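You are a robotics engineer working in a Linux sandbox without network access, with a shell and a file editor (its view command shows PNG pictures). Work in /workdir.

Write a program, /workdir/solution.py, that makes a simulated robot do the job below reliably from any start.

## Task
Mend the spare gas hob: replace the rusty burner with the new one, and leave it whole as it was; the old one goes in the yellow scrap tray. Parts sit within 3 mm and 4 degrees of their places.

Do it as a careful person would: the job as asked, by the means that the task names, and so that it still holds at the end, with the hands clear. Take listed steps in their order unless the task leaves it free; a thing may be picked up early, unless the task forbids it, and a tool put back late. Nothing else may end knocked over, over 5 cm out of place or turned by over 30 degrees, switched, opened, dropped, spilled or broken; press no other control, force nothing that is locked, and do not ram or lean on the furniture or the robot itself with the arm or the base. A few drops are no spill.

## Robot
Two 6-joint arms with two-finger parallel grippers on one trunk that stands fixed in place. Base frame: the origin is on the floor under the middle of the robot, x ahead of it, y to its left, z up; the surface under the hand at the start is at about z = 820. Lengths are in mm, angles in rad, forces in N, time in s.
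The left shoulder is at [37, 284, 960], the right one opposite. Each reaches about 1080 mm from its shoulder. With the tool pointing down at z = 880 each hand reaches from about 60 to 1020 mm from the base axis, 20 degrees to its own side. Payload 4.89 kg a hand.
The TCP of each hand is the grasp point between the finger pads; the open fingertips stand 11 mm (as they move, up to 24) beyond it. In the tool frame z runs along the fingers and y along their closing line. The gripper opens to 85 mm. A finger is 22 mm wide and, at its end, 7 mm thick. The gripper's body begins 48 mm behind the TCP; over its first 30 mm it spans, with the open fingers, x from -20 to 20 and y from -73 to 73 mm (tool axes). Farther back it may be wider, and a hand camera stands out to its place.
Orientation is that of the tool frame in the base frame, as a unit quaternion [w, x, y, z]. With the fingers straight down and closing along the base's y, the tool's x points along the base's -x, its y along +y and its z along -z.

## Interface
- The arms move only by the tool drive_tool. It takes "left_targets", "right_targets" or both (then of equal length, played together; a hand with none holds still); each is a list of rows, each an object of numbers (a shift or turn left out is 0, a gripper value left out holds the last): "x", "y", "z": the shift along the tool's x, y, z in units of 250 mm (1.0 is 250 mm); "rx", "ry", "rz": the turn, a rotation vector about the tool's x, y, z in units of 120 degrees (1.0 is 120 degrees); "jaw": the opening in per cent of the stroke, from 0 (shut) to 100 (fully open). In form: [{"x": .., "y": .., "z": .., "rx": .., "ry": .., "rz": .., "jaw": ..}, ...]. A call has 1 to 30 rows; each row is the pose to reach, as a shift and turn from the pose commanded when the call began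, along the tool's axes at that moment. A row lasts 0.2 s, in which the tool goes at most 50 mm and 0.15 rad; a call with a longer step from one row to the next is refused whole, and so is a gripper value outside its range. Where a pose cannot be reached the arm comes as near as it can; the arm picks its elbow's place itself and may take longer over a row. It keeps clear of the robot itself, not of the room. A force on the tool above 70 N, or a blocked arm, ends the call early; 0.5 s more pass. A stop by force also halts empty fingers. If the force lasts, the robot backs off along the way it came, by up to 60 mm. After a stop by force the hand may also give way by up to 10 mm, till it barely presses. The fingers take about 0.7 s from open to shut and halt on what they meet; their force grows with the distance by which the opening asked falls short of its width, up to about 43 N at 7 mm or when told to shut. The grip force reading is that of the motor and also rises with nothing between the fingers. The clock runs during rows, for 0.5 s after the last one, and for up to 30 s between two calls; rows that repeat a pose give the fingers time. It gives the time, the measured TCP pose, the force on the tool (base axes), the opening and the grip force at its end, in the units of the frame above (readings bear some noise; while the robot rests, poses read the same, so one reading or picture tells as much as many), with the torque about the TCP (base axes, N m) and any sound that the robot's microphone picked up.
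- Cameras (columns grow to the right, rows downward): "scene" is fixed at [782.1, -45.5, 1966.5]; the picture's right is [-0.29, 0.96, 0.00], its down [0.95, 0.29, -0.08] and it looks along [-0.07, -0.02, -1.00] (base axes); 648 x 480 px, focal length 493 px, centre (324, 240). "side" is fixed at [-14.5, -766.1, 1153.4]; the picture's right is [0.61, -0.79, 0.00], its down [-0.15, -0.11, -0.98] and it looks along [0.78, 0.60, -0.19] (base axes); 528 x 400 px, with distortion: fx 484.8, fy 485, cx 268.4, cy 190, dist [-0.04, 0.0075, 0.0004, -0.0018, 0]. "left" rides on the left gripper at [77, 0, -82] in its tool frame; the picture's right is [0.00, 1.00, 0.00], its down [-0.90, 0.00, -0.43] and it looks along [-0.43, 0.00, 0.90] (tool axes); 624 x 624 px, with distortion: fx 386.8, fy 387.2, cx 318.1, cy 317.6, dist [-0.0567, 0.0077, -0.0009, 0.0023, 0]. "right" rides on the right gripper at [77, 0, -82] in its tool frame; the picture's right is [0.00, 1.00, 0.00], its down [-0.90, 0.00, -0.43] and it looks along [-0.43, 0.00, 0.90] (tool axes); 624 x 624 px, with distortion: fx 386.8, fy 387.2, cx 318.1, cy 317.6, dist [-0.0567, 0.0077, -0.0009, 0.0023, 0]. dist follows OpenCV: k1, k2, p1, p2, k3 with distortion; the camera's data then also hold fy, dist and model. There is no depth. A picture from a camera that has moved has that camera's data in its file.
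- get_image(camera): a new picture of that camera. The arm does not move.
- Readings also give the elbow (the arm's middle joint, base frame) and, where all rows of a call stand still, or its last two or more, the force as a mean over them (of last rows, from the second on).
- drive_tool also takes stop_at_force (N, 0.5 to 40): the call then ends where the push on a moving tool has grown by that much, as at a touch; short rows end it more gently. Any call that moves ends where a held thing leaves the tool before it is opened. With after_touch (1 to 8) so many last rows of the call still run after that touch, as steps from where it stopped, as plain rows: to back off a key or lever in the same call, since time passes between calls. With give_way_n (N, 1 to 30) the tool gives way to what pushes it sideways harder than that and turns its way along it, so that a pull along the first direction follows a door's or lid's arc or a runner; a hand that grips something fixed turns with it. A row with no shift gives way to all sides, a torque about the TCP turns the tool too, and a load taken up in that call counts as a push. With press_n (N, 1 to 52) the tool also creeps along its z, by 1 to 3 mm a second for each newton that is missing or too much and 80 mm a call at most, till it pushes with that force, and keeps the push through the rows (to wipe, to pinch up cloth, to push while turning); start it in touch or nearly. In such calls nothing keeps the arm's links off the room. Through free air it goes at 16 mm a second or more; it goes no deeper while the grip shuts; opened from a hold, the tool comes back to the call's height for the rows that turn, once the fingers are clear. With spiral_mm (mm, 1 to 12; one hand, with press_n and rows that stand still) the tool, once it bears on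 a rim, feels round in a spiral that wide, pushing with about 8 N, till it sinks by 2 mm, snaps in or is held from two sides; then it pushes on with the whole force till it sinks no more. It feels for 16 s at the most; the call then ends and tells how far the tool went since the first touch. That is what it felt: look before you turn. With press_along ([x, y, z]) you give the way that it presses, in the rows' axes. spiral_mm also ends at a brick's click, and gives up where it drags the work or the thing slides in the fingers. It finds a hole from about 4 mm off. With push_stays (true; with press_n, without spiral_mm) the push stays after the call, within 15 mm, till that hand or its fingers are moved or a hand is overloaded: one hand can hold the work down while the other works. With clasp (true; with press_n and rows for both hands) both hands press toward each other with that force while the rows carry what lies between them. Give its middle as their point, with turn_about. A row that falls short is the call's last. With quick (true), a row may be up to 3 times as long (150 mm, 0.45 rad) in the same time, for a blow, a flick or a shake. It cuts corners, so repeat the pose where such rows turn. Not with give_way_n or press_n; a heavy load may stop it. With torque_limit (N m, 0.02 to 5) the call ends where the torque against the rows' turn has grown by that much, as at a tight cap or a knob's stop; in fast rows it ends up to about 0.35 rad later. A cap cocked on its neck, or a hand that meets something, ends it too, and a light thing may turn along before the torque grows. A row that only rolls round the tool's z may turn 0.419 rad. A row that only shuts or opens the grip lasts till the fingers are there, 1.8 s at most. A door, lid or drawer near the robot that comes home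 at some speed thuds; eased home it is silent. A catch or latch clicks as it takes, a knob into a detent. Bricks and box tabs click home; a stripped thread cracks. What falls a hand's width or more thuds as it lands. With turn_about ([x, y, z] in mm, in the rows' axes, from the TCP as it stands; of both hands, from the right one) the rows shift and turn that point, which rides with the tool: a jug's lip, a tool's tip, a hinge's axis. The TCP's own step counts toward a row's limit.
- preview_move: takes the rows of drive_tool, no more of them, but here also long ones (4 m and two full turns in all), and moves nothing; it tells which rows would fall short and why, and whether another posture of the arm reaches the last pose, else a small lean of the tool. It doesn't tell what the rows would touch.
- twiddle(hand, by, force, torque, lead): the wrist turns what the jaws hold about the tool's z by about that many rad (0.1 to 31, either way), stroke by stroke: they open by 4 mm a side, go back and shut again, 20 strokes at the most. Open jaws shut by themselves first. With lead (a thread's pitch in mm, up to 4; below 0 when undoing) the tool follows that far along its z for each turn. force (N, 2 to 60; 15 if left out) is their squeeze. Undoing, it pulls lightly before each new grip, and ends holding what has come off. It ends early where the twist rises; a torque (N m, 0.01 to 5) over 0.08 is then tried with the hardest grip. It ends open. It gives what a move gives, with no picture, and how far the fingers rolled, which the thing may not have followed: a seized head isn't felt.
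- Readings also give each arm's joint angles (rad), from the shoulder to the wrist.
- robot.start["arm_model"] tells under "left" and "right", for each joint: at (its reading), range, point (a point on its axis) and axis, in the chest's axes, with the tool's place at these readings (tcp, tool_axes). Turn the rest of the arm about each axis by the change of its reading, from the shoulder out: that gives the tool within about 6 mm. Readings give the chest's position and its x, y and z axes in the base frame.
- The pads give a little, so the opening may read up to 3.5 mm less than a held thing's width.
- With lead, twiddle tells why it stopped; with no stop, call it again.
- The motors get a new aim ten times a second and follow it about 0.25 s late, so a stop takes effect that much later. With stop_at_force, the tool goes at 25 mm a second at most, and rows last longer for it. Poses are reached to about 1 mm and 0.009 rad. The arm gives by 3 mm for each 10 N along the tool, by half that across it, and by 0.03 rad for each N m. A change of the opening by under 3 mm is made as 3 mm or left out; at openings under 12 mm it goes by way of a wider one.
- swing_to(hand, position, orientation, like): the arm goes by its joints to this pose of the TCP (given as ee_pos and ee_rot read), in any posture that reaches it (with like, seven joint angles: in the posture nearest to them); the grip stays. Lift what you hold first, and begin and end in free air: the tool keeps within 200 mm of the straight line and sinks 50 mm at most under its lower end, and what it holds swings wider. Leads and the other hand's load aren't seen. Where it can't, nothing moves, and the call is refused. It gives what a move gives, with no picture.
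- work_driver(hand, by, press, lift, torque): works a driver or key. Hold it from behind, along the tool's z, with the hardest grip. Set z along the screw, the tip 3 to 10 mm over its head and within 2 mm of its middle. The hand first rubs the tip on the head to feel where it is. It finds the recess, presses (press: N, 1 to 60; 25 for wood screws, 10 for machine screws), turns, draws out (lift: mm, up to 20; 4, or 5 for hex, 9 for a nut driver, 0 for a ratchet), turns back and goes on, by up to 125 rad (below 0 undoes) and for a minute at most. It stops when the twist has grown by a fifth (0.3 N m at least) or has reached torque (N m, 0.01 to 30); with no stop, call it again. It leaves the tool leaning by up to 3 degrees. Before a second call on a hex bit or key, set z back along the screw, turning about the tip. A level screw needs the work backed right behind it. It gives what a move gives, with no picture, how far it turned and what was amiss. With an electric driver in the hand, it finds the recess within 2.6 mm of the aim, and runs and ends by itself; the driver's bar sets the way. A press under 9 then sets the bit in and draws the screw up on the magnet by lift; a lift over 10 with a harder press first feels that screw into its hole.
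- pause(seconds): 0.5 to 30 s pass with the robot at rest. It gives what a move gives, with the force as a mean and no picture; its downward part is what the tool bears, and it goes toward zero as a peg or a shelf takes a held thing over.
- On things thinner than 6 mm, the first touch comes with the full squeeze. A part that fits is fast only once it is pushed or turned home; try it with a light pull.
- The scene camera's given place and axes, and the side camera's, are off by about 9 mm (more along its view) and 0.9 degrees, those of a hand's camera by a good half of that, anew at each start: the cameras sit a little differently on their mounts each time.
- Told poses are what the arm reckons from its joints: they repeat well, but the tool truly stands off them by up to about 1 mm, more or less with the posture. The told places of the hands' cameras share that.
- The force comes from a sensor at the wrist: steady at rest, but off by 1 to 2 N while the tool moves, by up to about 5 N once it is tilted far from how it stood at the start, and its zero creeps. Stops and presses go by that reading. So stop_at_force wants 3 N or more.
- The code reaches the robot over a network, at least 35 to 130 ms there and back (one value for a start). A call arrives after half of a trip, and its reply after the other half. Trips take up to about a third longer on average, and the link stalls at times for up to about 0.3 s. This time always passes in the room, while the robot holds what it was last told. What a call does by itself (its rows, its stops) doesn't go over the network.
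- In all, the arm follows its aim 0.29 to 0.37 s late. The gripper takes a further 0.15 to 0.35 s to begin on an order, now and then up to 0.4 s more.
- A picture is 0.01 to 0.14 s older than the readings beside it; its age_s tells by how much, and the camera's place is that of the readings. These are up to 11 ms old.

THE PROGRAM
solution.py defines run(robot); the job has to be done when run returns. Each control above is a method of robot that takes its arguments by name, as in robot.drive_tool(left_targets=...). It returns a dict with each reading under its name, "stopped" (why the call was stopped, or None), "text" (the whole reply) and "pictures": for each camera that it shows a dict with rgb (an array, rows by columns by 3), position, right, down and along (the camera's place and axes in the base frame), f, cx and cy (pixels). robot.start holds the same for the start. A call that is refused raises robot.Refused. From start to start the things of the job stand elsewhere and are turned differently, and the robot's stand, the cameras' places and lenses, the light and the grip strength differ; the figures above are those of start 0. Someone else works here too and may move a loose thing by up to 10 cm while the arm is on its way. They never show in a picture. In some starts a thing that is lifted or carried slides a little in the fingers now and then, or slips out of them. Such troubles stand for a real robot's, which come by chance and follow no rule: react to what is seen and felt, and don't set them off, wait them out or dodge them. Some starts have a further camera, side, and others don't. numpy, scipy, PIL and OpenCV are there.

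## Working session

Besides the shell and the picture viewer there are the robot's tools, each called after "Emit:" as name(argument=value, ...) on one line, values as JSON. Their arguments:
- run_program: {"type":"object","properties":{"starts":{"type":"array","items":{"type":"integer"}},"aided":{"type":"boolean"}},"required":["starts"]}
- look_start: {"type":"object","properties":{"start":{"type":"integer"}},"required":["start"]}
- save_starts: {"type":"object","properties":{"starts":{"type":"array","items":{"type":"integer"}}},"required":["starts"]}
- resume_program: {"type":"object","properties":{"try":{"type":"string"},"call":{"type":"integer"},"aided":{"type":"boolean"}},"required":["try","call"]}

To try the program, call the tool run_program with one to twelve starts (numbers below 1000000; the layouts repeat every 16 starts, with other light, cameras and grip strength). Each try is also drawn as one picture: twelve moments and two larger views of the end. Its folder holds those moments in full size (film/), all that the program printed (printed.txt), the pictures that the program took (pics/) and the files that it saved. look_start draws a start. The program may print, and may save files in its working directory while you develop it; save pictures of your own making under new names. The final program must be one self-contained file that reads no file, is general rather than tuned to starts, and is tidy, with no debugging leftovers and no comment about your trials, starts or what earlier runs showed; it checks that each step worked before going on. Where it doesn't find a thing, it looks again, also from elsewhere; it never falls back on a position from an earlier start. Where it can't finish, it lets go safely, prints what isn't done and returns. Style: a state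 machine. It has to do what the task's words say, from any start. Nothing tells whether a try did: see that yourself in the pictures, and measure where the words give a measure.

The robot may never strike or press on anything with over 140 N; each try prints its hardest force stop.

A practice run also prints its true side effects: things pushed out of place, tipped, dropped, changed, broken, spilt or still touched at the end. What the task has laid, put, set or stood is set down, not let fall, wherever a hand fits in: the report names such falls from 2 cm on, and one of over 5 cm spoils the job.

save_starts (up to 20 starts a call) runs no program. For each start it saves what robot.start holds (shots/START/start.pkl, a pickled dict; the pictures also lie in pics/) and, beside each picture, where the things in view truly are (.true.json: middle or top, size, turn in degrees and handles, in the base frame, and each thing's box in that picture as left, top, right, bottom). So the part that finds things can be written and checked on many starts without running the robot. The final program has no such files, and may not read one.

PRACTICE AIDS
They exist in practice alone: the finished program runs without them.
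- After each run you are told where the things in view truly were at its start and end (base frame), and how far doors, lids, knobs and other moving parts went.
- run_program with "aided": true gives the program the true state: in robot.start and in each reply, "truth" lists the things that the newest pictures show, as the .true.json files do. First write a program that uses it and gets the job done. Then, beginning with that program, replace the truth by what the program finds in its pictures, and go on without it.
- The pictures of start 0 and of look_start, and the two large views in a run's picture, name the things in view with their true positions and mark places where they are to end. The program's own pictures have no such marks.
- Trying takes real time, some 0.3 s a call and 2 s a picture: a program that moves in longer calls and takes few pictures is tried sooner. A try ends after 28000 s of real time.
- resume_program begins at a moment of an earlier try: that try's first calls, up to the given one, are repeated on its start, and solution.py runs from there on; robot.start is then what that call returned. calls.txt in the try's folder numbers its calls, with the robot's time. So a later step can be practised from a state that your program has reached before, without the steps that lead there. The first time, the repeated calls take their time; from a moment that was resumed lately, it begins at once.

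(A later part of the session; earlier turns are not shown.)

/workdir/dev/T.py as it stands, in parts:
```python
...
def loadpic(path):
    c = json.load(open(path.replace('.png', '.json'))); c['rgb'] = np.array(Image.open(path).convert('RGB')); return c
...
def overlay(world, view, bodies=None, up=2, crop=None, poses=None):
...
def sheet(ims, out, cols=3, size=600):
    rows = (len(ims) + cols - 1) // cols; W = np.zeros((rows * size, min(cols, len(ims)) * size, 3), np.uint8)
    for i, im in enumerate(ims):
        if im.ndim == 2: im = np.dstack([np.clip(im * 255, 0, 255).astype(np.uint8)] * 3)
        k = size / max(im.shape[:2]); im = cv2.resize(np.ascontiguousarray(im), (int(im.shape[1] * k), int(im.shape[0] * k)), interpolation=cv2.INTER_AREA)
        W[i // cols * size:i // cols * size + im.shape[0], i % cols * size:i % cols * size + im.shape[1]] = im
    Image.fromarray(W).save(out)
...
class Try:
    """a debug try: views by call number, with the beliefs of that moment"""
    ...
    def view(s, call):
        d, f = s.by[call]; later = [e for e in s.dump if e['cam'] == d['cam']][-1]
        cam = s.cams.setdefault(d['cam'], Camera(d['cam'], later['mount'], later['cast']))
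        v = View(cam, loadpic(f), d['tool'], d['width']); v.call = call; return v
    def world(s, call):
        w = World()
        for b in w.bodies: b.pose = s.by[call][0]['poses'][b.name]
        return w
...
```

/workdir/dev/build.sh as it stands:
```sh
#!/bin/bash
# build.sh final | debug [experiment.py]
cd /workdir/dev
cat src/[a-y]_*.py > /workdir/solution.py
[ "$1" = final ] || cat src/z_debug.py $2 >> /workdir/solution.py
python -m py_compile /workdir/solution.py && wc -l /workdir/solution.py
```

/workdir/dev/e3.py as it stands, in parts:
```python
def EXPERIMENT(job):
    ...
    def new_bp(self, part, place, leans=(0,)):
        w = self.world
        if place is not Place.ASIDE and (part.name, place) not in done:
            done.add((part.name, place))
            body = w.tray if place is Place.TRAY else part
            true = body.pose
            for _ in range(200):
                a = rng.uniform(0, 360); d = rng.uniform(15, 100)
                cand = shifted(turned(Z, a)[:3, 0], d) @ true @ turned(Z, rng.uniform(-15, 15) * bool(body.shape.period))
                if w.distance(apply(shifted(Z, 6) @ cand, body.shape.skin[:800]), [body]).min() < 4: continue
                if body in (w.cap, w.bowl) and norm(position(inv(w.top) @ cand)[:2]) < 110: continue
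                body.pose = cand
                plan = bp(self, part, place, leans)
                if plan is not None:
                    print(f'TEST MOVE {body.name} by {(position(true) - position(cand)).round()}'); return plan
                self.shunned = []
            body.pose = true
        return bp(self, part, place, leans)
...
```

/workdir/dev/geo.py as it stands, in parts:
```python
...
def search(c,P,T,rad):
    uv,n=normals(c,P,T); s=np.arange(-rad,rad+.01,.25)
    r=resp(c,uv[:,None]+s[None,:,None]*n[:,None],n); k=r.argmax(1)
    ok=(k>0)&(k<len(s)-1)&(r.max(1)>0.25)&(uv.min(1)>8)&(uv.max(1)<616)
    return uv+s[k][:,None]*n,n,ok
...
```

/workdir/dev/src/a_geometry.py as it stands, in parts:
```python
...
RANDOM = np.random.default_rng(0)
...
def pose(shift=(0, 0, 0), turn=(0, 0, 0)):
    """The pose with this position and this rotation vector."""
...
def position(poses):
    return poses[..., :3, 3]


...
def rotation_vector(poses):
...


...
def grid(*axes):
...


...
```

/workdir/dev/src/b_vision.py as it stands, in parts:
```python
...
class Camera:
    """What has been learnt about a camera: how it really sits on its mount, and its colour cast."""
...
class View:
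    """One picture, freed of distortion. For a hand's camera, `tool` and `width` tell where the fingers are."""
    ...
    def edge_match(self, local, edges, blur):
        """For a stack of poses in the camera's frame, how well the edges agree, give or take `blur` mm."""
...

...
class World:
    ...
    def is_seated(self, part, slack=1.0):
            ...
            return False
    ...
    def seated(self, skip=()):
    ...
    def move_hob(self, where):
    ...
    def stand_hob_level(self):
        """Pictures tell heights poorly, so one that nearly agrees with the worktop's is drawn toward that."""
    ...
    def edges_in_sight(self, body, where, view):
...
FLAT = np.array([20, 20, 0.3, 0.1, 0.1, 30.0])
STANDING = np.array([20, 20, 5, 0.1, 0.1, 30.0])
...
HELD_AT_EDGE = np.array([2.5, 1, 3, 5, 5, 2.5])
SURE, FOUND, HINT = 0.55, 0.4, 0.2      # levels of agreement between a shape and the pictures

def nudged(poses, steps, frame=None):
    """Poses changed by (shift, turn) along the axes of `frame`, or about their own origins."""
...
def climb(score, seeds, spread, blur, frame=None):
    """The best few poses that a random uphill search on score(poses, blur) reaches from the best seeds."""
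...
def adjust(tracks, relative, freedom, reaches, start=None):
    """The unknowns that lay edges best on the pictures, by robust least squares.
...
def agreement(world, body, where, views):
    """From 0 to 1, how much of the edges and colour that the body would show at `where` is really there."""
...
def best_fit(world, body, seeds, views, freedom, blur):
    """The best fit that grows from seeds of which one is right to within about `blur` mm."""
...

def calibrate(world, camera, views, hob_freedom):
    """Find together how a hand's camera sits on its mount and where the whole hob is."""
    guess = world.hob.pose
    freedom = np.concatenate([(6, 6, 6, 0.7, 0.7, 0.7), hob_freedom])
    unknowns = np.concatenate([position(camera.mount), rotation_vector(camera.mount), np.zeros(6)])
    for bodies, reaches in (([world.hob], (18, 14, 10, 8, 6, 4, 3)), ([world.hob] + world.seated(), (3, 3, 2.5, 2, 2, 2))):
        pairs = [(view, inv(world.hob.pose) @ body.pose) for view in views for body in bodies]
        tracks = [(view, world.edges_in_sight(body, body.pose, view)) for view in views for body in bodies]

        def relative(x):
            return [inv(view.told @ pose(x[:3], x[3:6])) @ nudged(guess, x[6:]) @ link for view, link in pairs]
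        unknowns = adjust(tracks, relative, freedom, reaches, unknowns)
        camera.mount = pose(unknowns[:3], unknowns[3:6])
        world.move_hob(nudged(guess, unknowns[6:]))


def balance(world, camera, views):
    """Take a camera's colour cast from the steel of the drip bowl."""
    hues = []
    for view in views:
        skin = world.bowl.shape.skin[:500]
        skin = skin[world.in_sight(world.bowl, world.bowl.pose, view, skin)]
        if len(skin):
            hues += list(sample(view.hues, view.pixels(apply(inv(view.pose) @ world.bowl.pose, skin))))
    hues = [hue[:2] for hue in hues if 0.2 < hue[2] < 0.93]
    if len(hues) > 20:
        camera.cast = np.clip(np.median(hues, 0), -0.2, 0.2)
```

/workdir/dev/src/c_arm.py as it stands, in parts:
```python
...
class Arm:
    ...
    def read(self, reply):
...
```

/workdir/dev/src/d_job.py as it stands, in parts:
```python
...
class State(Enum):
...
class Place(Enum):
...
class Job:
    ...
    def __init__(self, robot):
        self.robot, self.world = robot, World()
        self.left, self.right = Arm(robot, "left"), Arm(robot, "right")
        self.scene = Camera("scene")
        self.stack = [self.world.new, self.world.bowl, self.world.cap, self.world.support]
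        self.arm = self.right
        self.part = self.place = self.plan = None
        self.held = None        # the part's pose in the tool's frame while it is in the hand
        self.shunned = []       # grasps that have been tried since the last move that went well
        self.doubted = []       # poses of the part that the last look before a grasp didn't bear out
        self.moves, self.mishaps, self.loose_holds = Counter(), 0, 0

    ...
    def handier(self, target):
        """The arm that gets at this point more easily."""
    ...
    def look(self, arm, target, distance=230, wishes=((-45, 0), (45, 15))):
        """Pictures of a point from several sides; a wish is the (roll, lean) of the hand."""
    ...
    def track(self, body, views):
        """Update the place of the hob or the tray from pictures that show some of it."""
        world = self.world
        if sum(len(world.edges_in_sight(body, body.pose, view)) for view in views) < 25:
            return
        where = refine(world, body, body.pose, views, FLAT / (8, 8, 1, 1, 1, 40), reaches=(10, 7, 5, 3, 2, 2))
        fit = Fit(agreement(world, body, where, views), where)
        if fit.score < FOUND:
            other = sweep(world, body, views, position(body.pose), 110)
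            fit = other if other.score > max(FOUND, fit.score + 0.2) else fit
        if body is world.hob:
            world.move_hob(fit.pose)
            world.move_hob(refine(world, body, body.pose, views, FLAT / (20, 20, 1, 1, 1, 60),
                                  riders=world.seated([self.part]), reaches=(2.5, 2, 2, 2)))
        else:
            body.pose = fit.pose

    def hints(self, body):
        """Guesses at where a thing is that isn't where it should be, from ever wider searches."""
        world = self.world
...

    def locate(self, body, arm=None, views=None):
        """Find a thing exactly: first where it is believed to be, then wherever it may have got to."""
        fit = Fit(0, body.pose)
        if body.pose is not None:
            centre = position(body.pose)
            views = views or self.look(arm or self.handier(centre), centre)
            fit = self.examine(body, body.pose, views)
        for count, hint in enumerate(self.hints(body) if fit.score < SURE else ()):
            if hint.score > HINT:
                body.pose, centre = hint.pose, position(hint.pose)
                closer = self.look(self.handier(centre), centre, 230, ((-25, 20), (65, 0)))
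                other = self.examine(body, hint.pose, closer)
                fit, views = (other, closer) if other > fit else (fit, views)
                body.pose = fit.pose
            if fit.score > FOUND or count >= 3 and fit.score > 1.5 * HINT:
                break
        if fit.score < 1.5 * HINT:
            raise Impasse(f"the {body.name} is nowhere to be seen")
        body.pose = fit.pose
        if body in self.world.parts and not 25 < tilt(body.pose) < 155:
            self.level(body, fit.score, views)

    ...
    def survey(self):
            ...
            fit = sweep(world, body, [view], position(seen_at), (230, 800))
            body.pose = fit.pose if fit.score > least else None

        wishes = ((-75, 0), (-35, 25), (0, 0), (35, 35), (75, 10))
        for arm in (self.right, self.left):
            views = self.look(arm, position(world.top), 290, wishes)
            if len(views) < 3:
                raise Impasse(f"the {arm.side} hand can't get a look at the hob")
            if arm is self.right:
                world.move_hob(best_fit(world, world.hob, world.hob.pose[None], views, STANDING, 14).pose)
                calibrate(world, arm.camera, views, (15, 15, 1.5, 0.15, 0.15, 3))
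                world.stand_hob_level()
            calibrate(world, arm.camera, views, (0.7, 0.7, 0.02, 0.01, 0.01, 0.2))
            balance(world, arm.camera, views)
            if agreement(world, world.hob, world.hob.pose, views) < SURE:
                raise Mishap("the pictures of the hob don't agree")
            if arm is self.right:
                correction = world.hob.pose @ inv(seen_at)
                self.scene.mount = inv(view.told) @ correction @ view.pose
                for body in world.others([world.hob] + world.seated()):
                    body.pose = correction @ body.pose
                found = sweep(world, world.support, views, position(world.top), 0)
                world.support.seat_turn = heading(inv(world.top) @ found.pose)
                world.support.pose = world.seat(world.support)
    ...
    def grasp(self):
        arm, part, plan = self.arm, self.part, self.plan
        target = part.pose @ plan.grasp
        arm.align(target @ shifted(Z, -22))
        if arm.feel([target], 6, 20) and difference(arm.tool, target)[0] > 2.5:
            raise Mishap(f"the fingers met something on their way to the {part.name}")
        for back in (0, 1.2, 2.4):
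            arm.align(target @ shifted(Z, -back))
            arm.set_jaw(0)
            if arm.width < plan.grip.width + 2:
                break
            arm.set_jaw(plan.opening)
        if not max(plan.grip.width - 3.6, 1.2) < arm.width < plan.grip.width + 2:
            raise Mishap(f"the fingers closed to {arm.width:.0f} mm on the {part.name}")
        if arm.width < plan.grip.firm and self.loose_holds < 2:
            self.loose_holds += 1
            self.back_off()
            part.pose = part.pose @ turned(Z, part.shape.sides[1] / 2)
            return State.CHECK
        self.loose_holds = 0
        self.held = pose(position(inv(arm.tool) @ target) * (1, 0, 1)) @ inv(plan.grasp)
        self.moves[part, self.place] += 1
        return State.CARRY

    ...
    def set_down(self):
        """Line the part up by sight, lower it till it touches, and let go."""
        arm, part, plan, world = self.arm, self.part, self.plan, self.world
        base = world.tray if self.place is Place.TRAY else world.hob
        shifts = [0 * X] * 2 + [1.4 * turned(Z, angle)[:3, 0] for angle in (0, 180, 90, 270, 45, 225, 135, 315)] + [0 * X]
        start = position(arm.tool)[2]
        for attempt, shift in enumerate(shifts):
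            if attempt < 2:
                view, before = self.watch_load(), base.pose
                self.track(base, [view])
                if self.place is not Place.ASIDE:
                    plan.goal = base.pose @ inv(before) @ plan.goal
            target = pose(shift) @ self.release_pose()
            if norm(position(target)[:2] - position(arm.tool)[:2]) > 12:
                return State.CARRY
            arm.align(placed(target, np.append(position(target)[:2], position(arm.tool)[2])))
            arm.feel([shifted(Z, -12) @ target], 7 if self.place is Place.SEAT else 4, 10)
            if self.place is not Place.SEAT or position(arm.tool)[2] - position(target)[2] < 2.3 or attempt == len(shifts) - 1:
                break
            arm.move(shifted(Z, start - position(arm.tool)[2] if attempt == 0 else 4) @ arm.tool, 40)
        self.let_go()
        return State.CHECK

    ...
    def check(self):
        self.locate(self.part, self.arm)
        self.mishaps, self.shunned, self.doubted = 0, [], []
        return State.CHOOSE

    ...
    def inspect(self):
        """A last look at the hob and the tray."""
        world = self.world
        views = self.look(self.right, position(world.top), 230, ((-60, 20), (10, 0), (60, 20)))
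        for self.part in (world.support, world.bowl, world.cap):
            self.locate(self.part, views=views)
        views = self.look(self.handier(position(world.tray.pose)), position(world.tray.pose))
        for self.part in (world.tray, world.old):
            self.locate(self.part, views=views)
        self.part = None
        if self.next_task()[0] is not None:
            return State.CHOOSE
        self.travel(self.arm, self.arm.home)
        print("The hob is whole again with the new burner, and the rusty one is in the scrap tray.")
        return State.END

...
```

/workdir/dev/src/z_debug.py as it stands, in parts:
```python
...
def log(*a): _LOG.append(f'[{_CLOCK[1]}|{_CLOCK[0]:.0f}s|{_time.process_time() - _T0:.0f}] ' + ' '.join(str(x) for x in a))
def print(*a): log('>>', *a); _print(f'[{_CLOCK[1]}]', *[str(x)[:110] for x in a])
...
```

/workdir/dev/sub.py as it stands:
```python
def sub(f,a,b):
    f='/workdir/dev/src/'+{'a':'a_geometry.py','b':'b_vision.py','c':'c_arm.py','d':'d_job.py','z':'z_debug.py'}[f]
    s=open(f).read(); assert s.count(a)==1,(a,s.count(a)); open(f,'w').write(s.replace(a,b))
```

```bash
cd /workdir/dev; cat > c1.py <<'E'
"""basin of the calibration: saved survey pictures with a known extra mount error"""
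from T import *
names = sorted(os.path.basename(os.path.dirname(f)) for f in glob.glob('/workdir/runs/0[12][0-9]*/dump.pkl') if int(f.split('/')[-2][:3]) in (18, 19, 20, 22, 24))
seen = set(); rng = np.random.default_rng(int(sys.argv[1])); bad = n = 0
for name in names[int(sys.argv[1]) % 2::2]:
    t = Try(name); calls = sorted(t.by); cams = [t.by[c][0]['cam'] for c in calls]
    r = [c for c, k in zip(calls[1:6], cams[1:6]) if k == 'right']; l = [c for c, k in zip(calls[6:11], cams[6:11]) if k == 'left']
    for side, cs in (('right', r), ('left', l)):
        true = t.view(cs[0]).camera.mount.copy()
        for dz in (-24, 0, 24):
            want = pose(np.array([*rng.normal(0, 5, 2), dz + rng.normal(0, 2)]), rng.normal(0, .45, 3))
            cam = Camera(side); views = []
            for c in cs:
                d, f = t.by[c]; v = View(cam, loadpic(f), d['tool'], d['width']); v.told = v.told @ true @ inv(want); views.append(v)
            w = t.world(cs[0]); ref = t.world(calls[12]).hob.pose
            t0 = time.time()
            if 'learn_camera' in globals():
                try: learn_camera(w, cam, views, side == 'right')
                except Mishap: pass
            else:
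                if side == 'right':
                    w.move_hob(best_fit(w, w.hob, w.hob.pose[None], views, STANDING, 14).pose)
                    calibrate(w, cam, views, (15, 15, 1.5, 0.15, 0.15, 3)); w.stand_hob_level()
                calibrate(w, cam, views, (0.7, 0.7, 0.02, 0.01, 0.01, 0.2)); balance(w, cam, views)
            a = agreement(w, w.hob, w.hob.pose, views); e = position(cam.mount) - position(want)
            n += 1
            if a < 0.68 or norm(e) > 2.5: bad += 1; print(name, side, position(want).round(), f'agree {a:.2f} mount err', e.round(1), 'hob', (position(w.hob.pose) - position(ref)).round(1), f'{time.time() - t0:.1f}s', flush=True)
print(bad, 'of', n)
E
(timeout 550 python c1.py 0 > /tmp/c0.txt 2>&1 & timeout 550 python c1.py 1 > /tmp/c1.txt 2>&1; wait); cat /tmp/c0.txt /tmp/c1.txt
```

```text
018_start0 right [-12.  -1.  22.] agree 0.33 mount err [ 3.  -0.7 -6.4] hob [ 2.8 -0.9 -0.1] 2.9s
018_start0 left [  2.   5. -24.] agree 0.39 mount err [-6.1  5.3 13.4] hob [-0.2 -0.4 -0. ] 1.2s
018_start0 left [-5. -1. 24.] agree 0.33 mount err [11.1 -5.3 -6.8] hob [ 0.9 -0.5 -0. ] 1.1s
018_start17 right [7. 4. 1.] agree 0.72 mount err [-0.8 -2.4  5.5] hob [-0.6  0.2 -6. ] 2.9s
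018_start17 right [ 9.  7. 25.] agree 0.31 mount err [  1.9 -18.3  -8. ] hob [ 4.8 -4.5 -0.5] 2.9s
018_start17 left [ -6.   2. -23.] agree 0.25 mount err [13.6 -7.7 20.4] hob [-1.1 -1.3 -0. ] 1.1s
018_start17 left [ 8.  7. 25.] agree 0.25 mount err [ -5.  -16.7 -14.4] hob [ 3.4 -0.3 -0. ] 1.2s
018_start6 right [-6.  3. 25.] agree 0.29 mount err [-12.    1.4  -9.6] hob [ 9.2 -4.8 -0.7] 3.2s
018_start6 left [ -1.   8. -25.] agree 0.31 mount err [  0.9 -12.6   7.4] hob [-2.8 -2.8  0. ] 1.2s
019_start13 right [-11.   2. -25.] agree 0.32 mount err [ 7.1  2.2 11.4] hob [ 0.7 -1.8  4.4] 3.0s
019_start13 left [ -7.   1. -25.] agree 0.36 mount err [14.4 -8.1 16.4] hob [ 1.4  0.3 -0. ] 1.1s
019_start13 left [-12.   6.  25.] agree 0.29 mount err [ 26.1  -6.7 -13.8] hob [-0.3  0.5 -0. ] 1.2s
019_start27 left [ -3.  -1. -20.] agree 0.32 mount err [18.1  0.2 10.7] hob [-2.6 -2.  -0. ] 1.1s
019_start29 right [ -1.  -5. -23.] agree 0.41 mount err [-0.  -5.  13.2] hob [-6.  -8.1  1. ] 3.0s
019_start29 left [ -2.   3. -25.] agree 0.29 mount err [ 5.6 -3.7 16.3] hob [ 0.8 -1.4 -0. ] 1.2s
019_start29 left [ 1. 12. 22.] agree 0.28 mount err [  0.1 -14.8 -17.1] hob [ 0.9  0.3 -0. ] 1.2s
019_start31 right [ -0.  -3. -26.] agree 0.77 mount err [-0.5 -1.4  4.2] hob [ 1.1 -0.7 -4.2] 3.2s
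019_start31 left [ -6.  -6. -28.] agree 0.28 mount err [18.3 -0.7 27.5] hob [ 1.8 -1.1  0. ] 1.3s
019_start31 left [-2. 13. 23.] agree 0.28 mount err [ -1.7 -20.3 -24.9] hob [-1.9  1.3  0. ] 1.4s
020_start34 right [  5.  -5. -22.] agree 0.38 mount err [ -6.6 -14.7  23.2] hob [12.9 -8.2 -4.6] 3.5s
020_start34 left [ 14.   5. -26.] agree 0.23 mount err [-15.6  -5.9  19.4] hob [0.1 0.8 0. ] 1.3s
020_start36 left [ -1.  -3. -24.] agree 0.32 mount err [13.   8.2 17.7] hob [-1.2 -1.1 -0. ] 1.1s
020_start36 left [-5.  3. 25.] agree 0.33 mount err [  0.4 -12.6 -15.9] hob [-0.9  0.9 -0. ] 1.1s
020_start38 left [  7.   1. -24.] agree 0.36 mount err [-18.    0.6  10.9] hob [ 0.4 -0.8 -0. ] 1.3s
020_start38 left [ 7. -0. 23.] agree 0.32 mount err [-13.1  -1.4  -5.2] hob [ 0.9 -0.7 -0. ] 1.3s
022_start40 right [ 4.  7. 22.] agree 0.31 mount err [-10.9   0.4  -6.7] hob [-0.1  1.6 -1.2] 3.5s
022_start40 left [  1.   6. -26.] agree 0.29 mount err [ -3.4 -12.4  14.2] hob [-5.7 -2.6  0. ] 1.3s
022_start40 left [ 4. -2. 24.] agree 0.40 mount err [-9.6 -5.9 -2.3] hob [ 0.3 -0.1  0. ] 1.3s
022_start42 left [ -4.   1. -25.] agree 0.34 mount err [ 2.2 14.1 16.2] hob [-1.8 -0.6 -0. ] 1.3s
022_start42 left [-6. -1. 26.] agree 0.36 mount err [  0.2 -11.3 -14.1] hob [-1.1  1.  -0. ] 1.3s
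022_start47 left [  2.   2. -22.] agree 0.34 mount err [9.1 4.  9.9] hob [-2.4 -1.3 -0. ] 1.1s
022_start47 left [-5.  6. 26.] agree 0.32 mount err [  3.3  -9.6 -19.8] hob [-2.  1. -0.] 1.2s
024_start51 right [ 3.  9. 23.] agree 0.36 mount err [-4.2 -8.1  3.1] hob [ 1.8  0.9 -8.5] 3.1s
024_start51 left [ -4.  -2. -21.] agree 0.26 mount err [15.   1.5 16.1] hob [-2.3 -1.6 -0. ] 1.0s
024_start51 left [-7.  2. 27.] agree 0.33 mount err [18.6 -3.  -7.5] hob [ 0.4  0.1 -0. ] 1.0s
024_start53 right [10.  9. 21.] agree 0.56 mount err [ 1.2 -6.3  4.2] hob [-0.   0.7 -5.8] 2.6s
024_start53 left [ -4.  -1. -23.] agree 0.27 mount err [ 8.8 11.7 18.1] hob [-3.4 -1.8 -0. ] 1.0s
024_start55 left [  5.  -2. -26.] agree 0.33 mount err [-6.6  9.2 17.2] hob [-2.   2.2 -0. ] 1.0s
024_start55 left [ 4. -0. 26.] agree 0.29 mount err [ -5.2 -13.  -11.1] hob [ 1.8 -0.2 -0. ] 1.0s
39 of 96
018_start13 left [ -4.  -1. -24.] agree 0.31 mount err [ 2.4 14.6 17.8] hob [-1.9 -1.2 -0. ] 1.1s
018_start13 left [-14.  -9.  -0.] agree 0.46 mount err [4.2 2.7 1.8] hob [-0.1 -0.  -0. ] 1.2s
018_start13 left [11. -6. 23.] agree 0.25 mount err [ 10.2  16.8 -18. ] hob [-2.1  1.9 -0. ] 1.1s
018_start18 left [  4.  -5. -22.] agree 0.30 mount err [-0.6 11.  16.2] hob [-2.8 -1.2 -0. ] 1.0s
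018_start18 left [ 1.  4. 21.] agree 0.35 mount err [-5.5 -7.4 -7.6] hob [ 1.7  1.4 -0. ] 1.1s
018_start7 right [ 4.  3. 23.] agree 0.46 mount err [  0.2  -0.1 -23. ] hob [10.1 11.3 -0. ] 3.1s
018_start7 left [  4.   1. -24.] agree 0.33 mount err [-4.4 11.8 16. ] hob [-1.3  1.3 -0. ] 1.2s
018_start7 left [-1.  3. 26.] agree 0.33 mount err [  0.9 -12.  -14.8] hob [-1.   1.2 -0. ] 1.2s
019_start26 right [  9.  -1. -25.] agree 0.64 mount err [-0.1 -1.2  5.1] hob [ 0.3  1.  -5.5] 3.3s
019_start26 right [ 8. -8. 19.] agree 0.54 mount err [ 0.2  4.6 -7.8] hob [-0.2 -0.2  8.6] 3.3s
019_start26 left [ -6.   3. -26.] agree 0.33 mount err [12.5 -5.8 15.9] hob [ 0.3 -0.5 -0. ] 1.1s
019_start28 right [  3.  -2. -24.] agree 0.69 mount err [-0.5 -2.9  5.7] hob [ 0.7 -0.2 -6.3] 3.0s
019_start28 left [ -3.   1. -23.] agree 0.37 mount err [ 1.7 11.2 13.2] hob [ 0.7 -0.7 -0. ] 1.2s
019_start28 left [-8.  4. 23.] agree 0.34 mount err [  5.2  -7.3 -18. ] hob [-1.3  0.9 -0. ] 1.1s
019_start30 right [  5. -14.  24.] agree 0.48 mount err [ -0.   -0.1 -12.7] hob [5.7 5.6 0.4] 3.1s
019_start30 left [  3.  -5. -20.] agree 0.30 mount err [-2.1 15.4 18.4] hob [-0.3 -0.9  0. ] 1.2s
019_start33 right [ -2.  -1. -25.] agree 0.78 mount err [-0.6 -1.4  3.7] hob [-0.3  0.1 -3.8] 3.2s
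019_start33 right [-6. -4. 25.] agree 0.38 mount err [  4.1   3.6 -11.9] hob [ 7.6  1.1 10.9] 3.3s
019_start33 left [  2.   1. -27.] agree 0.33 mount err [-0.6 11.3 16.3] hob [-1.9 -0.7 -0. ] 1.3s
019_start33 left [-8.  3. 23.] agree 0.28 mount err [ 21.1  -6.4 -11.1] hob [ 0.4 -1.4 -0. ] 1.4s
020_start35 left [ -3.   2. -29.] agree 0.30 mount err [12.4  4.3 22.2] hob [-2.1 -2.3  0. ] 1.4s
020_start37 right [ -7.  -1. -26.] agree 0.37 mount err [ -3.  -19.1  13.2] hob [  2.9  -1.  -10. ] 3.3s
020_start37 right [-3. -1. 23.] agree 0.45 mount err [ -0.7   0.6 -16.9] hob [ 8.3  7.  -0.5] 3.5s
020_start37 left [  7.   0. -23.] agree 0.32 mount err [-4.3 10.5 18.1] hob [ 1.6 -1.2  0. ] 1.1s
020_start37 left [-8.  7. 24.] agree 0.27 mount err [ 28.3 -12.2 -14.3] hob [ 0.9 -1.2  0. ] 1.1s
020_start39 left [ -7.  -2. -24.] agree 0.24 mount err [12.8  7.3 20.2] hob [-2.1 -2.3 -0. ] 1.3s
022_start41 right [  3.   5. -25.] agree 0.43 mount err [-4.1 -3.6 15.1] hob [-8.5 -9.   0.5] 3.4s
022_start41 left [ -3.   3. -24.] agree 0.31 mount err [13.4  7.1 14.8] hob [-3.  -1.6 -0. ] 1.3s
022_start41 left [ 3.  4. 24.] agree 0.32 mount err [  0.5 -13.4 -11.3] hob [ 1.8  0.1 -0. ] 1.3s
022_start44 right [  1.   1. -26.] agree 0.67 mount err [-0.6 -2.   5.8] hob [-1.1  0.5 -6. ] 3.3s
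022_start44 left [ -6.   5. -22.] agree 0.38 mount err [ 4.1 -3.  10.8] hob [-4.3 -4.5 -0. ] 1.3s
022_start50 right [  9.   1. -24.] agree 0.34 mount err [-8.3  1.8 30.7] hob [-18.  -15.6  -0.6] 3.3s
022_start50 left [  5.  -1. -24.] agree 0.30 mount err [-2.4 11.8 14.7] hob [-4.3 -0.4 -0. ] 1.1s
022_start50 left [ 8.  4. 23.] agree 0.34 mount err [-11.1  -7.9  -9.5] hob [ 1.5  0.6 -0. ] 1.2s
024_start52 right [-1.  3. 26.] agree 0.65 mount err [ 0.1 -2.   5.6] hob [-0.2  1.6 -6. ] 3.0s
024_start52 left [  5.   6. -24.] agree 0.23 mount err [-12.3 -15.5  10.4] hob [-2.7 -0.2 -0. ] 1.0s
024_start54 right [ 4.  1. 25.] agree 0.67 mount err [-0.3 -2.   5. ] hob [ 0.3  1.  -5.4] 2.6s
024_start54 left [ -8.   8. -19.] agree 0.40 mount err [ 0.  -8.7  7.6] hob [-1.3 -2.4 -0. ] 1.0s
024_start54 left [ -7. -10.  -3.] agree 0.46 mount err [1.2 3.1 2. ] hob [ 0.2 -0.6 -0. ] 1.0s
024_start54 left [ 1. -6. 25.] agree 0.37 mount err [13.1  1.6 -5.4] hob [-0.6 -0.2 -0. ] 1.0s
024_start56 left [ -0.   1. -25.] agree 0.38 mount err [-0.5  6.9 17.6] hob [-4.2  3.1 -0. ] 0.9s
024_start56 left [ 2.  9. 25.] agree 0.30 mount err [ -1.9 -14.  -14.9] hob [ 0.9  0.1 -0. ] 1.0s
42 of 96
```

```bash
cd /workdir/dev; python - <<'E'
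from sub import sub
sub('b', '''def calibrate(world, camera, views, hob_freedom):
    """Find together how a hand's camera sits on its mount and where the whole hob is."""
    guess = world.hob.pose
    freedom = np.concatenate([(6, 6, 6, 0.7, 0.7, 0.7), hob_freedom])
''', '''def guess_mount(world, camera, views, blur):
    """Find roughly how a hand's camera sits on its mount, taking the hob to be where it is believed to be."""
    def score(mounts, blur):
        return sum(view.edge_match((inv(view.told @ mounts) @ world.hob.pose).astype(np.float32), edges, blur)
                   for view, edges in tracks if len(edges))

    tracks = [(view, world.edges_in_sight(world.hob, world.hob.pose, view).astype(np.float32)) for view in views]
    seeds = pose(grid(range(-15, 16, 5), range(-15, 16, 5), range(-30, 31, 6)))
    camera.mount = climb(score, seeds, np.array([1, 1, 1.5, 0.04, 0.04, 0.04]), blur)[0]


def calibrate(world, camera, views, hob_freedom):
    """Find together how a hand's camera sits on its mount and where the whole hob is."""
    guess = world.hob.pose
    freedom = np.concatenate([(6, 6, 12, 0.7, 0.7, 0.7), hob_freedom])
''')
open('src/b_vision.py','a').write('''

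def learn_camera(world, camera, views, find_hob):
    """Learn a hand camera's mount and colour cast from pictures of the whole hob, and the hob's exact place too."""
    if find_hob:
        for blur in (14, 8, 5):
            world.move_hob(best_fit(world, world.hob, world.hob.pose[None], views, FLAT, blur).pose)
            guess_mount(world, camera, views, 6)
        calibrate(world, camera, views, (15, 15, 1.5, 0.15, 0.15, 3))
        world.stand_hob_level()
    else:
        guess_mount(world, camera, views, 6)
    calibrate(world, camera, views, (0.7, 0.7, 0.02, 0.01, 0.01, 0.2))
    balance(world, camera, views)
    return agreement(world, world.hob, world.hob.pose, views)
''')
E
(timeout 570 python c1.py 0 > /tmp/c0.txt 2>&1 & timeout 570 python c1.py 1 > /tmp/c1.txt 2>&1; wait); cat /tmp/c0.txt /tmp/c1.txt
```

```text
018_start17 right [7. 4. 1.] agree 0.46 mount err [  1.1   2.1 -31.3] hob [ 12.1 -13.2  -0.5] 7.5s
018_start6 right [-6.  3. 25.] agree 0.66 mount err [-2.5 -4.1  7.9] hob [ 0.5 -0.5 -8.7] 6.3s
019_start29 right [ 5. -0. 23.] agree 0.43 mount err [  2.6   4.6 -45.3] hob [ 23.4 -20.1  -0.2] 8.4s
019_start31 right [ -0.  -3. -26.] agree 0.57 mount err [-2.7  4.1 -4.4] hob [ 0.  -1.3  5.3] 7.6s
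020_start34 right [-4. 12. -1.] agree 0.77 mount err [-0.6 -2.   4.9] hob [ 2.1 -0.5 -5.1] 7.7s
020_start36 right [ -3.   4. -26.] agree 0.49 mount err [ 0.5 -2.7 26.6] hob [-11.   13.6  -1.1] 6.5s
020_start36 right [ 6.  3. 25.] agree 0.20 mount err [ 33.7   6.3 -96.2] hob [  8.3 -23.6  -1.1] 7.3s
7 of 96
018_start18 right [ 3.  4. 25.] agree 0.45 mount err [  1.6   6.  -55.6] hob [-21.1 -25.6  -0.2] 7.3s
019_start33 right [ -2.  -1. -25.] agree 0.74 mount err [-1.3 -1.6  4.4] hob [-0.2  0.  -4.6] 7.6s
020_start37 right [-3. -1. 23.] agree 0.68 mount err [-1.5 -2.1  6.1] hob [ 0.5 -0.2 -6.4] 7.1s
020_start39 right [ -1.  -5. -26.] agree 0.21 mount err [-15.7  13.4  -0. ] hob [12.1 26.7 -5.4] 7.2s
022_start41 right [  3.   5. -25.] agree 0.49 mount err [ 2.4 -4.3 31.4] hob [-16.1 -17.5   0.5] 7.3s
022_start41 right [ 4. -6.  1.] agree 0.69 mount err [ 1.5  2.3 -3.4] hob [-0.5 -0.3  3.8] 7.4s
022_start44 right [-2. 10. -3.] agree 0.40 mount err [  7.5   4.  -14.5] hob [-8.3  3.5 13.9] 7.2s
022_start50 right [  9.   1. -24.] agree 0.25 mount err [-24.2  -6.1 -12. ] hob [-22.9 -14.5   0.6] 8.1s
022_start50 right [ 4.  2. 23.] agree 0.43 mount err [ -0.5   6.4 -58.3] hob [-25.  -24.9  -0.4] 8.0s
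024_start52 right [ -1.   1. -23.] agree 0.36 mount err [ -3.6 -13.6  21.1] hob [ 7.  -5.1 -7.6] 8.0s
10 of 96
```

```bash
cd /workdir/dev; python - <<'E'
s=open('src/b_vision.py').read()
a=s.index('def guess_mount'); b=s.index('def balance'); c=s.index('\n\ndef learn_camera')
s=s[:a]+'''def evolve(tracks, relative, freedom, blurs):
    """Rough unknowns for `adjust`, from a crowd of guesses that is drawn again and again round its best ones."""
    crowd = RANDOM.normal(size=(6000, len(freedom))) * freedom
    for blur in blurs:
        scores = sum(view.edge_match(local.astype(np.float32), edges[::2].astype(np.float32), blur)
                     for (view, edges), local in zip(tracks, relative(crowd)) if len(edges))
        best = crowd[np.argsort(-scores)[:60]]
        crowd = RANDOM.multivariate_normal(best.mean(0), 1.7 * np.cov(best.T), 1500)
    return best.mean(0)


def calibrate(world, camera, views, hob_freedom, afresh=True):
    """Find together how a hand's camera sits on its mount and where the whole hob is."""
    def relative(x):
        return [inv(view.told @ pose(x[..., :3], x[..., 3:6])) @ nudged(guess, x[..., 6:]) @ link for view, link in pairs]

    guess = world.hob.pose
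    freedom = np.concatenate([(6, 6, 12, 0.7, 0.7, 0.7), hob_freedom])
    unknowns = np.concatenate([position(camera.mount), rotation_vector(camera.mount), np.zeros(6)])
    for bodies, reaches in (([world.hob], (8, 6, 4, 3)), ([world.hob] + world.seated(), (3, 3, 2.5, 2, 2, 2))):
        pairs = [(view, inv(world.hob.pose) @ body.pose) for view in views for body in bodies]
        tracks = [(view, world.edges_in_sight(body, body.pose, view)) for view in views for body in bodies]
        if afresh and len(bodies) == 1:
            unknowns = evolve(tracks, relative, freedom, (14, 12, 10, 8, 6, 5, 4, 3, 2.5, 2))
        unknowns = adjust(tracks, relative, freedom, reaches, unknowns)
        camera.mount = pose(unknowns[:3], unknowns[3:6])
        world.move_hob(nudged(guess, unknowns[6:]))


'''+s[b:c]+'''

def learn_camera(world, camera, views, find_hob):
    if find_hob:
        calibrate(world, camera, views, (15, 15, 1.5, 0.15, 0.15, 3))
        world.stand_hob_level()
    calibrate(world, camera, views, (0.7, 0.7, 0.02, 0.01, 0.01, 0.2), not find_hob)
    balance(world, camera, views)
    return agreement(world, world.hob, world.hob.pose, views)
'''
open('src/b_vision.py','w').write(s)
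E
(timeout 570 python c1.py 0 > /tmp/c0.txt 2>&1 & timeout 570 python c1.py 1 > /tmp/c1.txt 2>&1; wait); cat /tmp/c0.txt /tmp/c1.txt
```

```text
018_start6 right [-6.  3. 25.] agree 0.45 mount err [ -1.9   8.6 -73.4] hob [ 28.1 -31.7  -0.7] 3.5s
020_start38 right [ 2. -5. 26.] agree 0.40 mount err [  4.    4.8 -73. ] hob [ 30.4 -36.4   0.1] 3.3s
2 of 96
0 of 96
```

```bash
cd /workdir/dev; python - <<'E'
from sub import sub
sub('b','''    for blur in blurs:
        scores = sum(''','''    for blur in blurs:
        crowd = np.clip(crowd, -2.7 * freedom, 2.7 * freedom)
        scores = sum(''')
sub('b','(15, 15, 1.5, 0.15, 0.15, 3)','(20, 20, 1.5, 0.15, 0.15, 3)')
s=open('c1.py').read()
s=s.replace("            t0 = time.time()\n","            if side == 'right': w.move_hob(pose((*(position(ref)[:2] + rng.normal(0, 20, 2)), position(w.hob.pose)[2]), (0, 0, rng.normal(0, 1.5))))\n            e0 = (position(w.hob.pose) - position(ref)).round(); t0 = time.time()\n").replace("f'agree {a:.2f}","e0, f'agree {a:.2f}")
open('c1.py','w').write(s)
E
(timeout 570 python c1.py 2 > /tmp/c0.txt 2>&1 & timeout 570 python c1.py 3 > /tmp/c1.txt 2>&1; wait); cat /tmp/c0.txt /tmp/c1.txt
```

```text
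018_start6 right [ 9. -5. 26.] [18. -3.  1.] agree 0.23 mount err [  0.5  11.8 -60.3] hob [29.2 15.6 -0.4] 3.4s
020_start38 right [-2. -7. 22.] [ 61. -11.   1.] agree 0.37 mount err [ -2.1   5.  -54.4] hob [ 28.2 -28.2  -4.9] 2.8s
2 of 96
0 of 96
```

```bash
cd /workdir/dev; python - <<'E'
from sub import sub
s=open('src/b_vision.py').read()
s=s[:s.index('def learn_camera')]+'''def learn_camera(world, camera, views, find_hob):
    """Learn a hand camera's mount and colour cast from pictures of the whole hob. Gives whether they then agree."""
    guess = world.hob.pose
    for _ in range(3):
        if find_hob:
            calibrate(world, camera, views, (20, 20, 1.5, 0.15, 0.15, 3), afresh=True)
            world.stand_hob_level()
        calibrate(world, camera, views, (0.7, 0.7, 0.02, 0.01, 0.01, 0.2), afresh=not find_hob)
        balance(world, camera, views)
        if agreement(world, world.hob, world.hob.pose, views) > SURE:
            return True
        world.move_hob(guess)
        camera.mount = pose()
    return False
'''
open('src/b_vision.py','w').write(s)
sub('b','hob_freedom, afresh=True):','hob_freedom, afresh):')
sub('d','''            if arm is self.right:
                world.move_hob(best_fit(world, world.hob, world.hob.pose[None], views, STANDING, 14).pose)
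                calibrate(world, arm.camera, views, (15, 15, 1.5, 0.15, 0.15, 3))
                world.stand_hob_level()
            calibrate(world, arm.camera, views, (0.7, 0.7, 0.02, 0.01, 0.01, 0.2))
            balance(world, arm.camera, views)
            if agreement(world, world.hob, world.hob.pose, views) < SURE:
                raise''','''            if not learn_camera(world, arm.camera, views, find_hob=arm is self.right):
                raise''')
E
(timeout 570 python c1.py 4 > /tmp/c0.txt 2>&1 & timeout 570 python c1.py 5 > /tmp/c1.txt 2>&1; wait); cat /tmp/c0.txt /tmp/c1.txt
```

```text
0 of 96
022_start50 right [ -3. -12.  23.] [-66.  26.  -1.] agree 0.07 mount err [  2.9  12.5 -23.3] hob [-65.7  25.7  -1. ] 9.4s
1 of 96
```

```bash
cd /workdir/dev; cat > v3.py <<'E'
from T import *
ims=[]
for name,calls in (('024_start52',(143,163)),('024_start55',(143,167))):
    t=Try(name); cs=[c for c in sorted(t.by) if calls[0]<c<=calls[1]][-3:]
    for c in cs:
        w=t.world(c); v=t.view(c); ims.append(overlay(w,v,[w.tray],1)); print(name,c,position(v.tool).round(), position(w.tray.pose).round())
sheet(ims,'v.png',3,500)
E
python v3.py
```

```text
024_start52 157 [ 771. -157.  955.] [ 653. -270.  834.]
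024_start52 160 [ 696. -229.  942.] [ 653. -270.  834.]
024_start52 163 [ 653. -270.  891.] [ 653. -270.  834.]
024_start55 161 [ 739. -145.  969.] [ 630. -312.  834.]
024_start55 164 [ 683. -232.  980.] [ 630. -312.  834.]
024_start55 167 [ 631. -312.  910.] [ 630. -312.  834.]
```

View /workdir/dev/v.png

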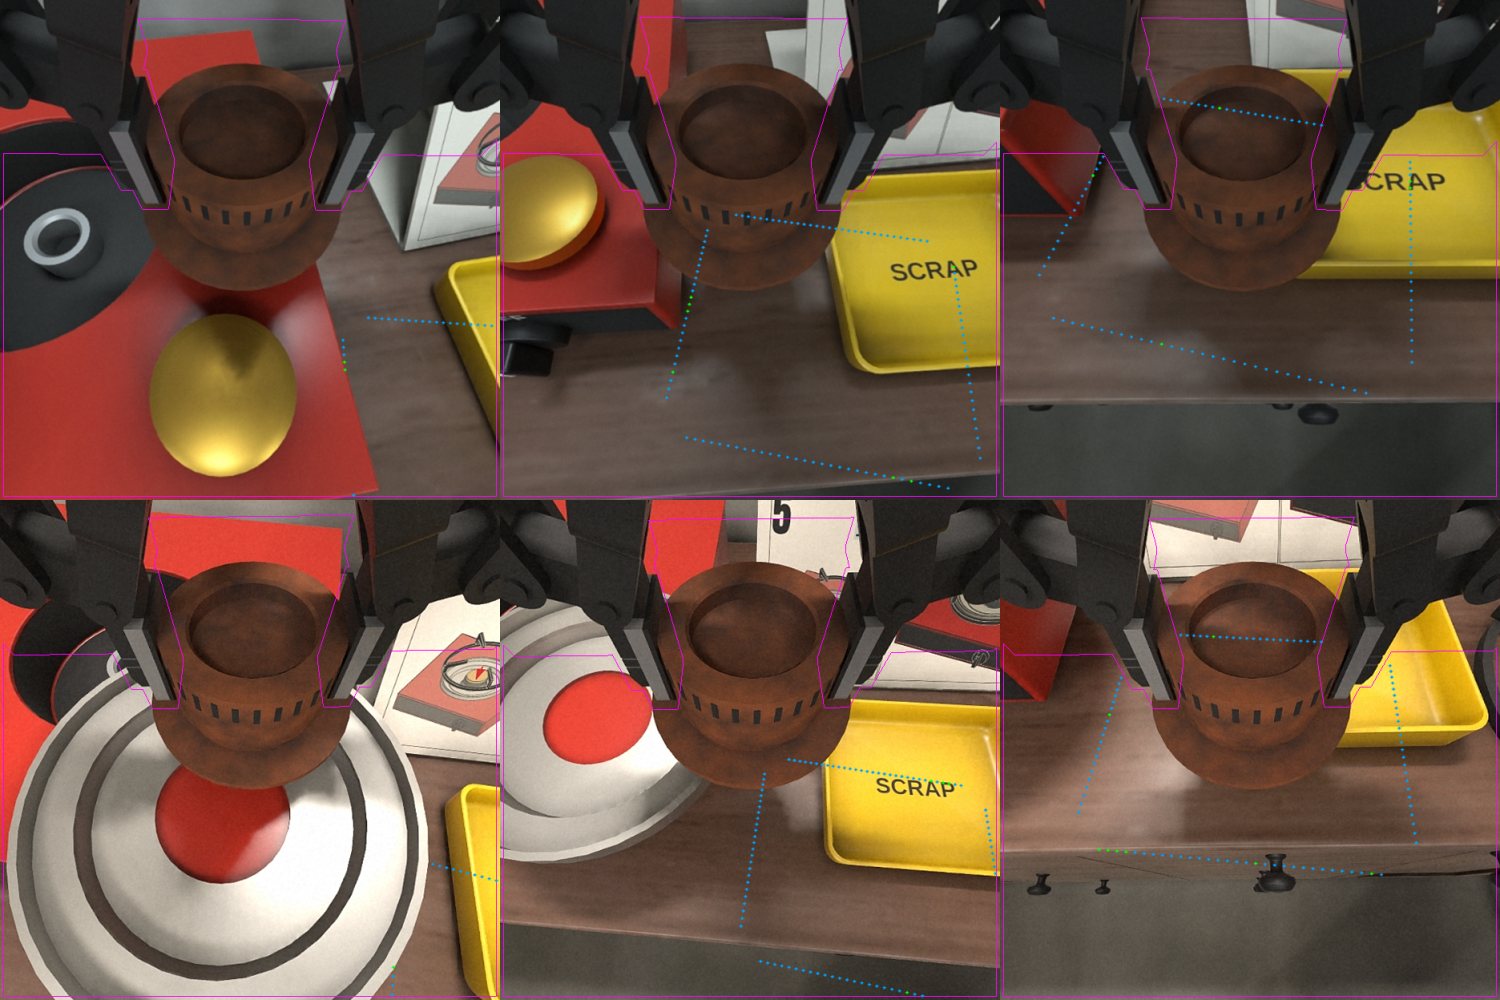

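```bash
cd /workdir; python - <<'E'
import glob,re,numpy as np
tray=[];hob=[]
for f in sorted(glob.glob('runs/0[12][0-9]*/log.txt')):
    if int(f.split('/')[1][:3])<18: continue
    last=None; prev=''
    for l in open(f):
        m=re.search(r'track (gas hob|scrap tra) \[([^\]]*)\] tilt \S+ hd (\S+)',l)
        if m:
            p=np.array(m.group(2).split(),float); s=float(l.split()[-1])
            if m.group(1)=='scrap tra': tray.append((s,f.split('/')[1]))
            else:
                if last is not None and np.abs(p-last).max()>0: hob.append((s,np.linalg.norm(p[:2]-last[:2]),abs(float(m.group(3))),'load' in prev))
                last=p
        prev=l
print([ (s,n) for s,n in sorted(tray)[:14]], len(tray))
h=np.array(hob)
for a,b in zip([0,.1,.2,.3,.4,.5,.6,.7],[.1,.2,.3,.4,.5,.6,.7,1]):
    for load in (0,1):
        k=h[(h[:,0]>=a)&(h[:,0]<b)&(h[:,3]==load)]
        if len(k): print(a,b,'load' if load else '    ',len(k),'jump',np.percentile(k[:,1],[50,90,100]).round(1),'yaw',np.percentile(k[:,2],[50,90,100]).round(1))
E
```

```text
[(0.04, '024_start52'), (0.05, '024_start55'), (0.61, '022_start50'), (0.64, '024_start52'), (0.64, '024_start53'), (0.65, '024_start56'), (0.66, '024_start55'), (0.67, '018_start0'), (0.68, '018_start18'), (0.68, '018_start6'), (0.68, '019_start13'), (0.68, '019_start26'), (0.68, '019_start27'), (0.69, '018_start17')] 33
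0 0.1      1 jump [0.4 0.4 0.4] yaw [0.2 0.2 0.2]
0.1 0.2      4 jump [1.7 2.4 2.6] yaw [0.8 0.9 1. ]
0.2 0.3      8 jump [2.3 2.8 2.9] yaw [1.  1.2 1.2]
0.3 0.4      14 jump [0.5 1.1 2.2] yaw [0.2 0.7 0.9]
0.3 0.4 load 2 jump [0.2 0.3 0.3] yaw [0.  0.1 0.1]
0.4 0.5      56 jump [0.4 0.9 1.4] yaw [0.1 0.4 0.6]
0.4 0.5 load 22 jump [0.3 0.8 3.1] yaw [0.1 0.3 0.5]
0.5 0.6      129 jump [0.5 1.1 2.4] yaw [0.1 0.3 0.6]
0.5 0.6 load 39 jump [0.6 1.3 2.2] yaw [0.1 0.3 0.4]
0.6 0.7      239 jump [0.5 1.6 3. ] yaw [0.1 0.3 0.6]
0.6 0.7 load 41 jump [0.4 0.8 1.3] yaw [0.1 0.3 0.4]
0.7 1      307 jump [0.3 0.8 3.5] yaw [0.1 0.2 0.4]
0.7 1 load 4 jump [0.4 0.8 0.9] yaw [0.  0.1 0.1]
```

```bash
cd /workdir/dev; python - <<'E'
from sub import sub
sub('b','SURE, FOUND, HINT = 0.55, 0.4, 0.2      # levels','SURE, FOUND, FAIR, HINT = 0.55, 0.4, 0.3, 0.2       # levels')
s=open('src/d_job.py').read(); s=s.replace('1.5 * HINT','FAIR'); open('src/d_job.py','w').write(s)
sub('d','''        """Update the place of the hob or the tray from pictures that show some of it."""
        world = self.world
        if sum(len(world.edges_in_sight(body, body.pose, view)) for view in views) < 25:
            return
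''','''        """Update the place of the hob or the tray from pictures that show some of it. Gives whether they do."""
        world = self.world
        if sum(len(world.edges_in_sight(body, body.pose, view)) for view in views) < 25:
            return False
''')
sub('d','''        if body is world.hob:
            world.move_hob(fit.pose)''','''        if fit.score < FAIR:
            return False
        if body is world.hob:
            world.move_hob(fit.pose)''')
sub('d','''            body.pose = fit.pose

    def hints''','''            body.pose = fit.pose
        return True

    def hints''')
sub('d','def locate(self, body, arm=None, views=None):','def locate(self, body, views=None):')
sub('d','self.look(arm or self.handier(centre), centre)','self.look(self.handier(centre), centre)')
sub('d','''        self.locate(self.part, self.arm)
''','''        """See where the part has really come to lie."""
        views = self.look(self.arm, position(self.part.pose))
        if self.place is Place.TRAY:
            self.locate(self.world.tray, views)
        self.locate(self.part, views)
''')
sub('d','self.locate(self.part, views=views)\n        views','self.locate(self.part, views)\n        views')
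sub('d','self.locate(self.part, views=views)','self.locate(self.part, views)')
sub('d','''                self.track(base, [view])
                if self.place is not Place.ASIDE:
''','''                if not self.track(base, [view]) and base is world.tray and self.moves[part, Place.TRAY] < 3:
                    print("set_down: the scrap tray isn't seen where it was")
                    self.place, plan.goal = self.origin
                    return State.CARRY
                if self.place is not Place.ASIDE:
''')
sub('d','''        self.moves[part, self.place] += 1
''','''        self.origin = Place.SEAT if self.world.is_seated(part, 3) else Place.ASIDE, part.pose
        self.moves[part, self.place] += 1
''')
sub('d','''        self.shunned = []       # grasps''','''        self.origin = None      # the place and the pose from which it was taken
        self.shunned = []       # grasps''')
sub('d','''        """Line the part up by sight, lower it till it touches, and let go."""''','''        """Line the part up by sight, lower it till it touches, and let go.

        If the tray has gone, the part is taken back, so that the hand is free to look for it.
        """''')
s=open('e3.py').read()
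s=s.replace("d = rng.uniform(15, 100)","d = rng.uniform(60 if body is w.tray else 15, 100)").replace("if place is not Place.ASIDE and","if (place is Place.TRAY or part is w.new) and")
open('e3.py','w').write(s)
E
./build.sh debug e3.py
```

```text
1730 /workdir/solution.py
```

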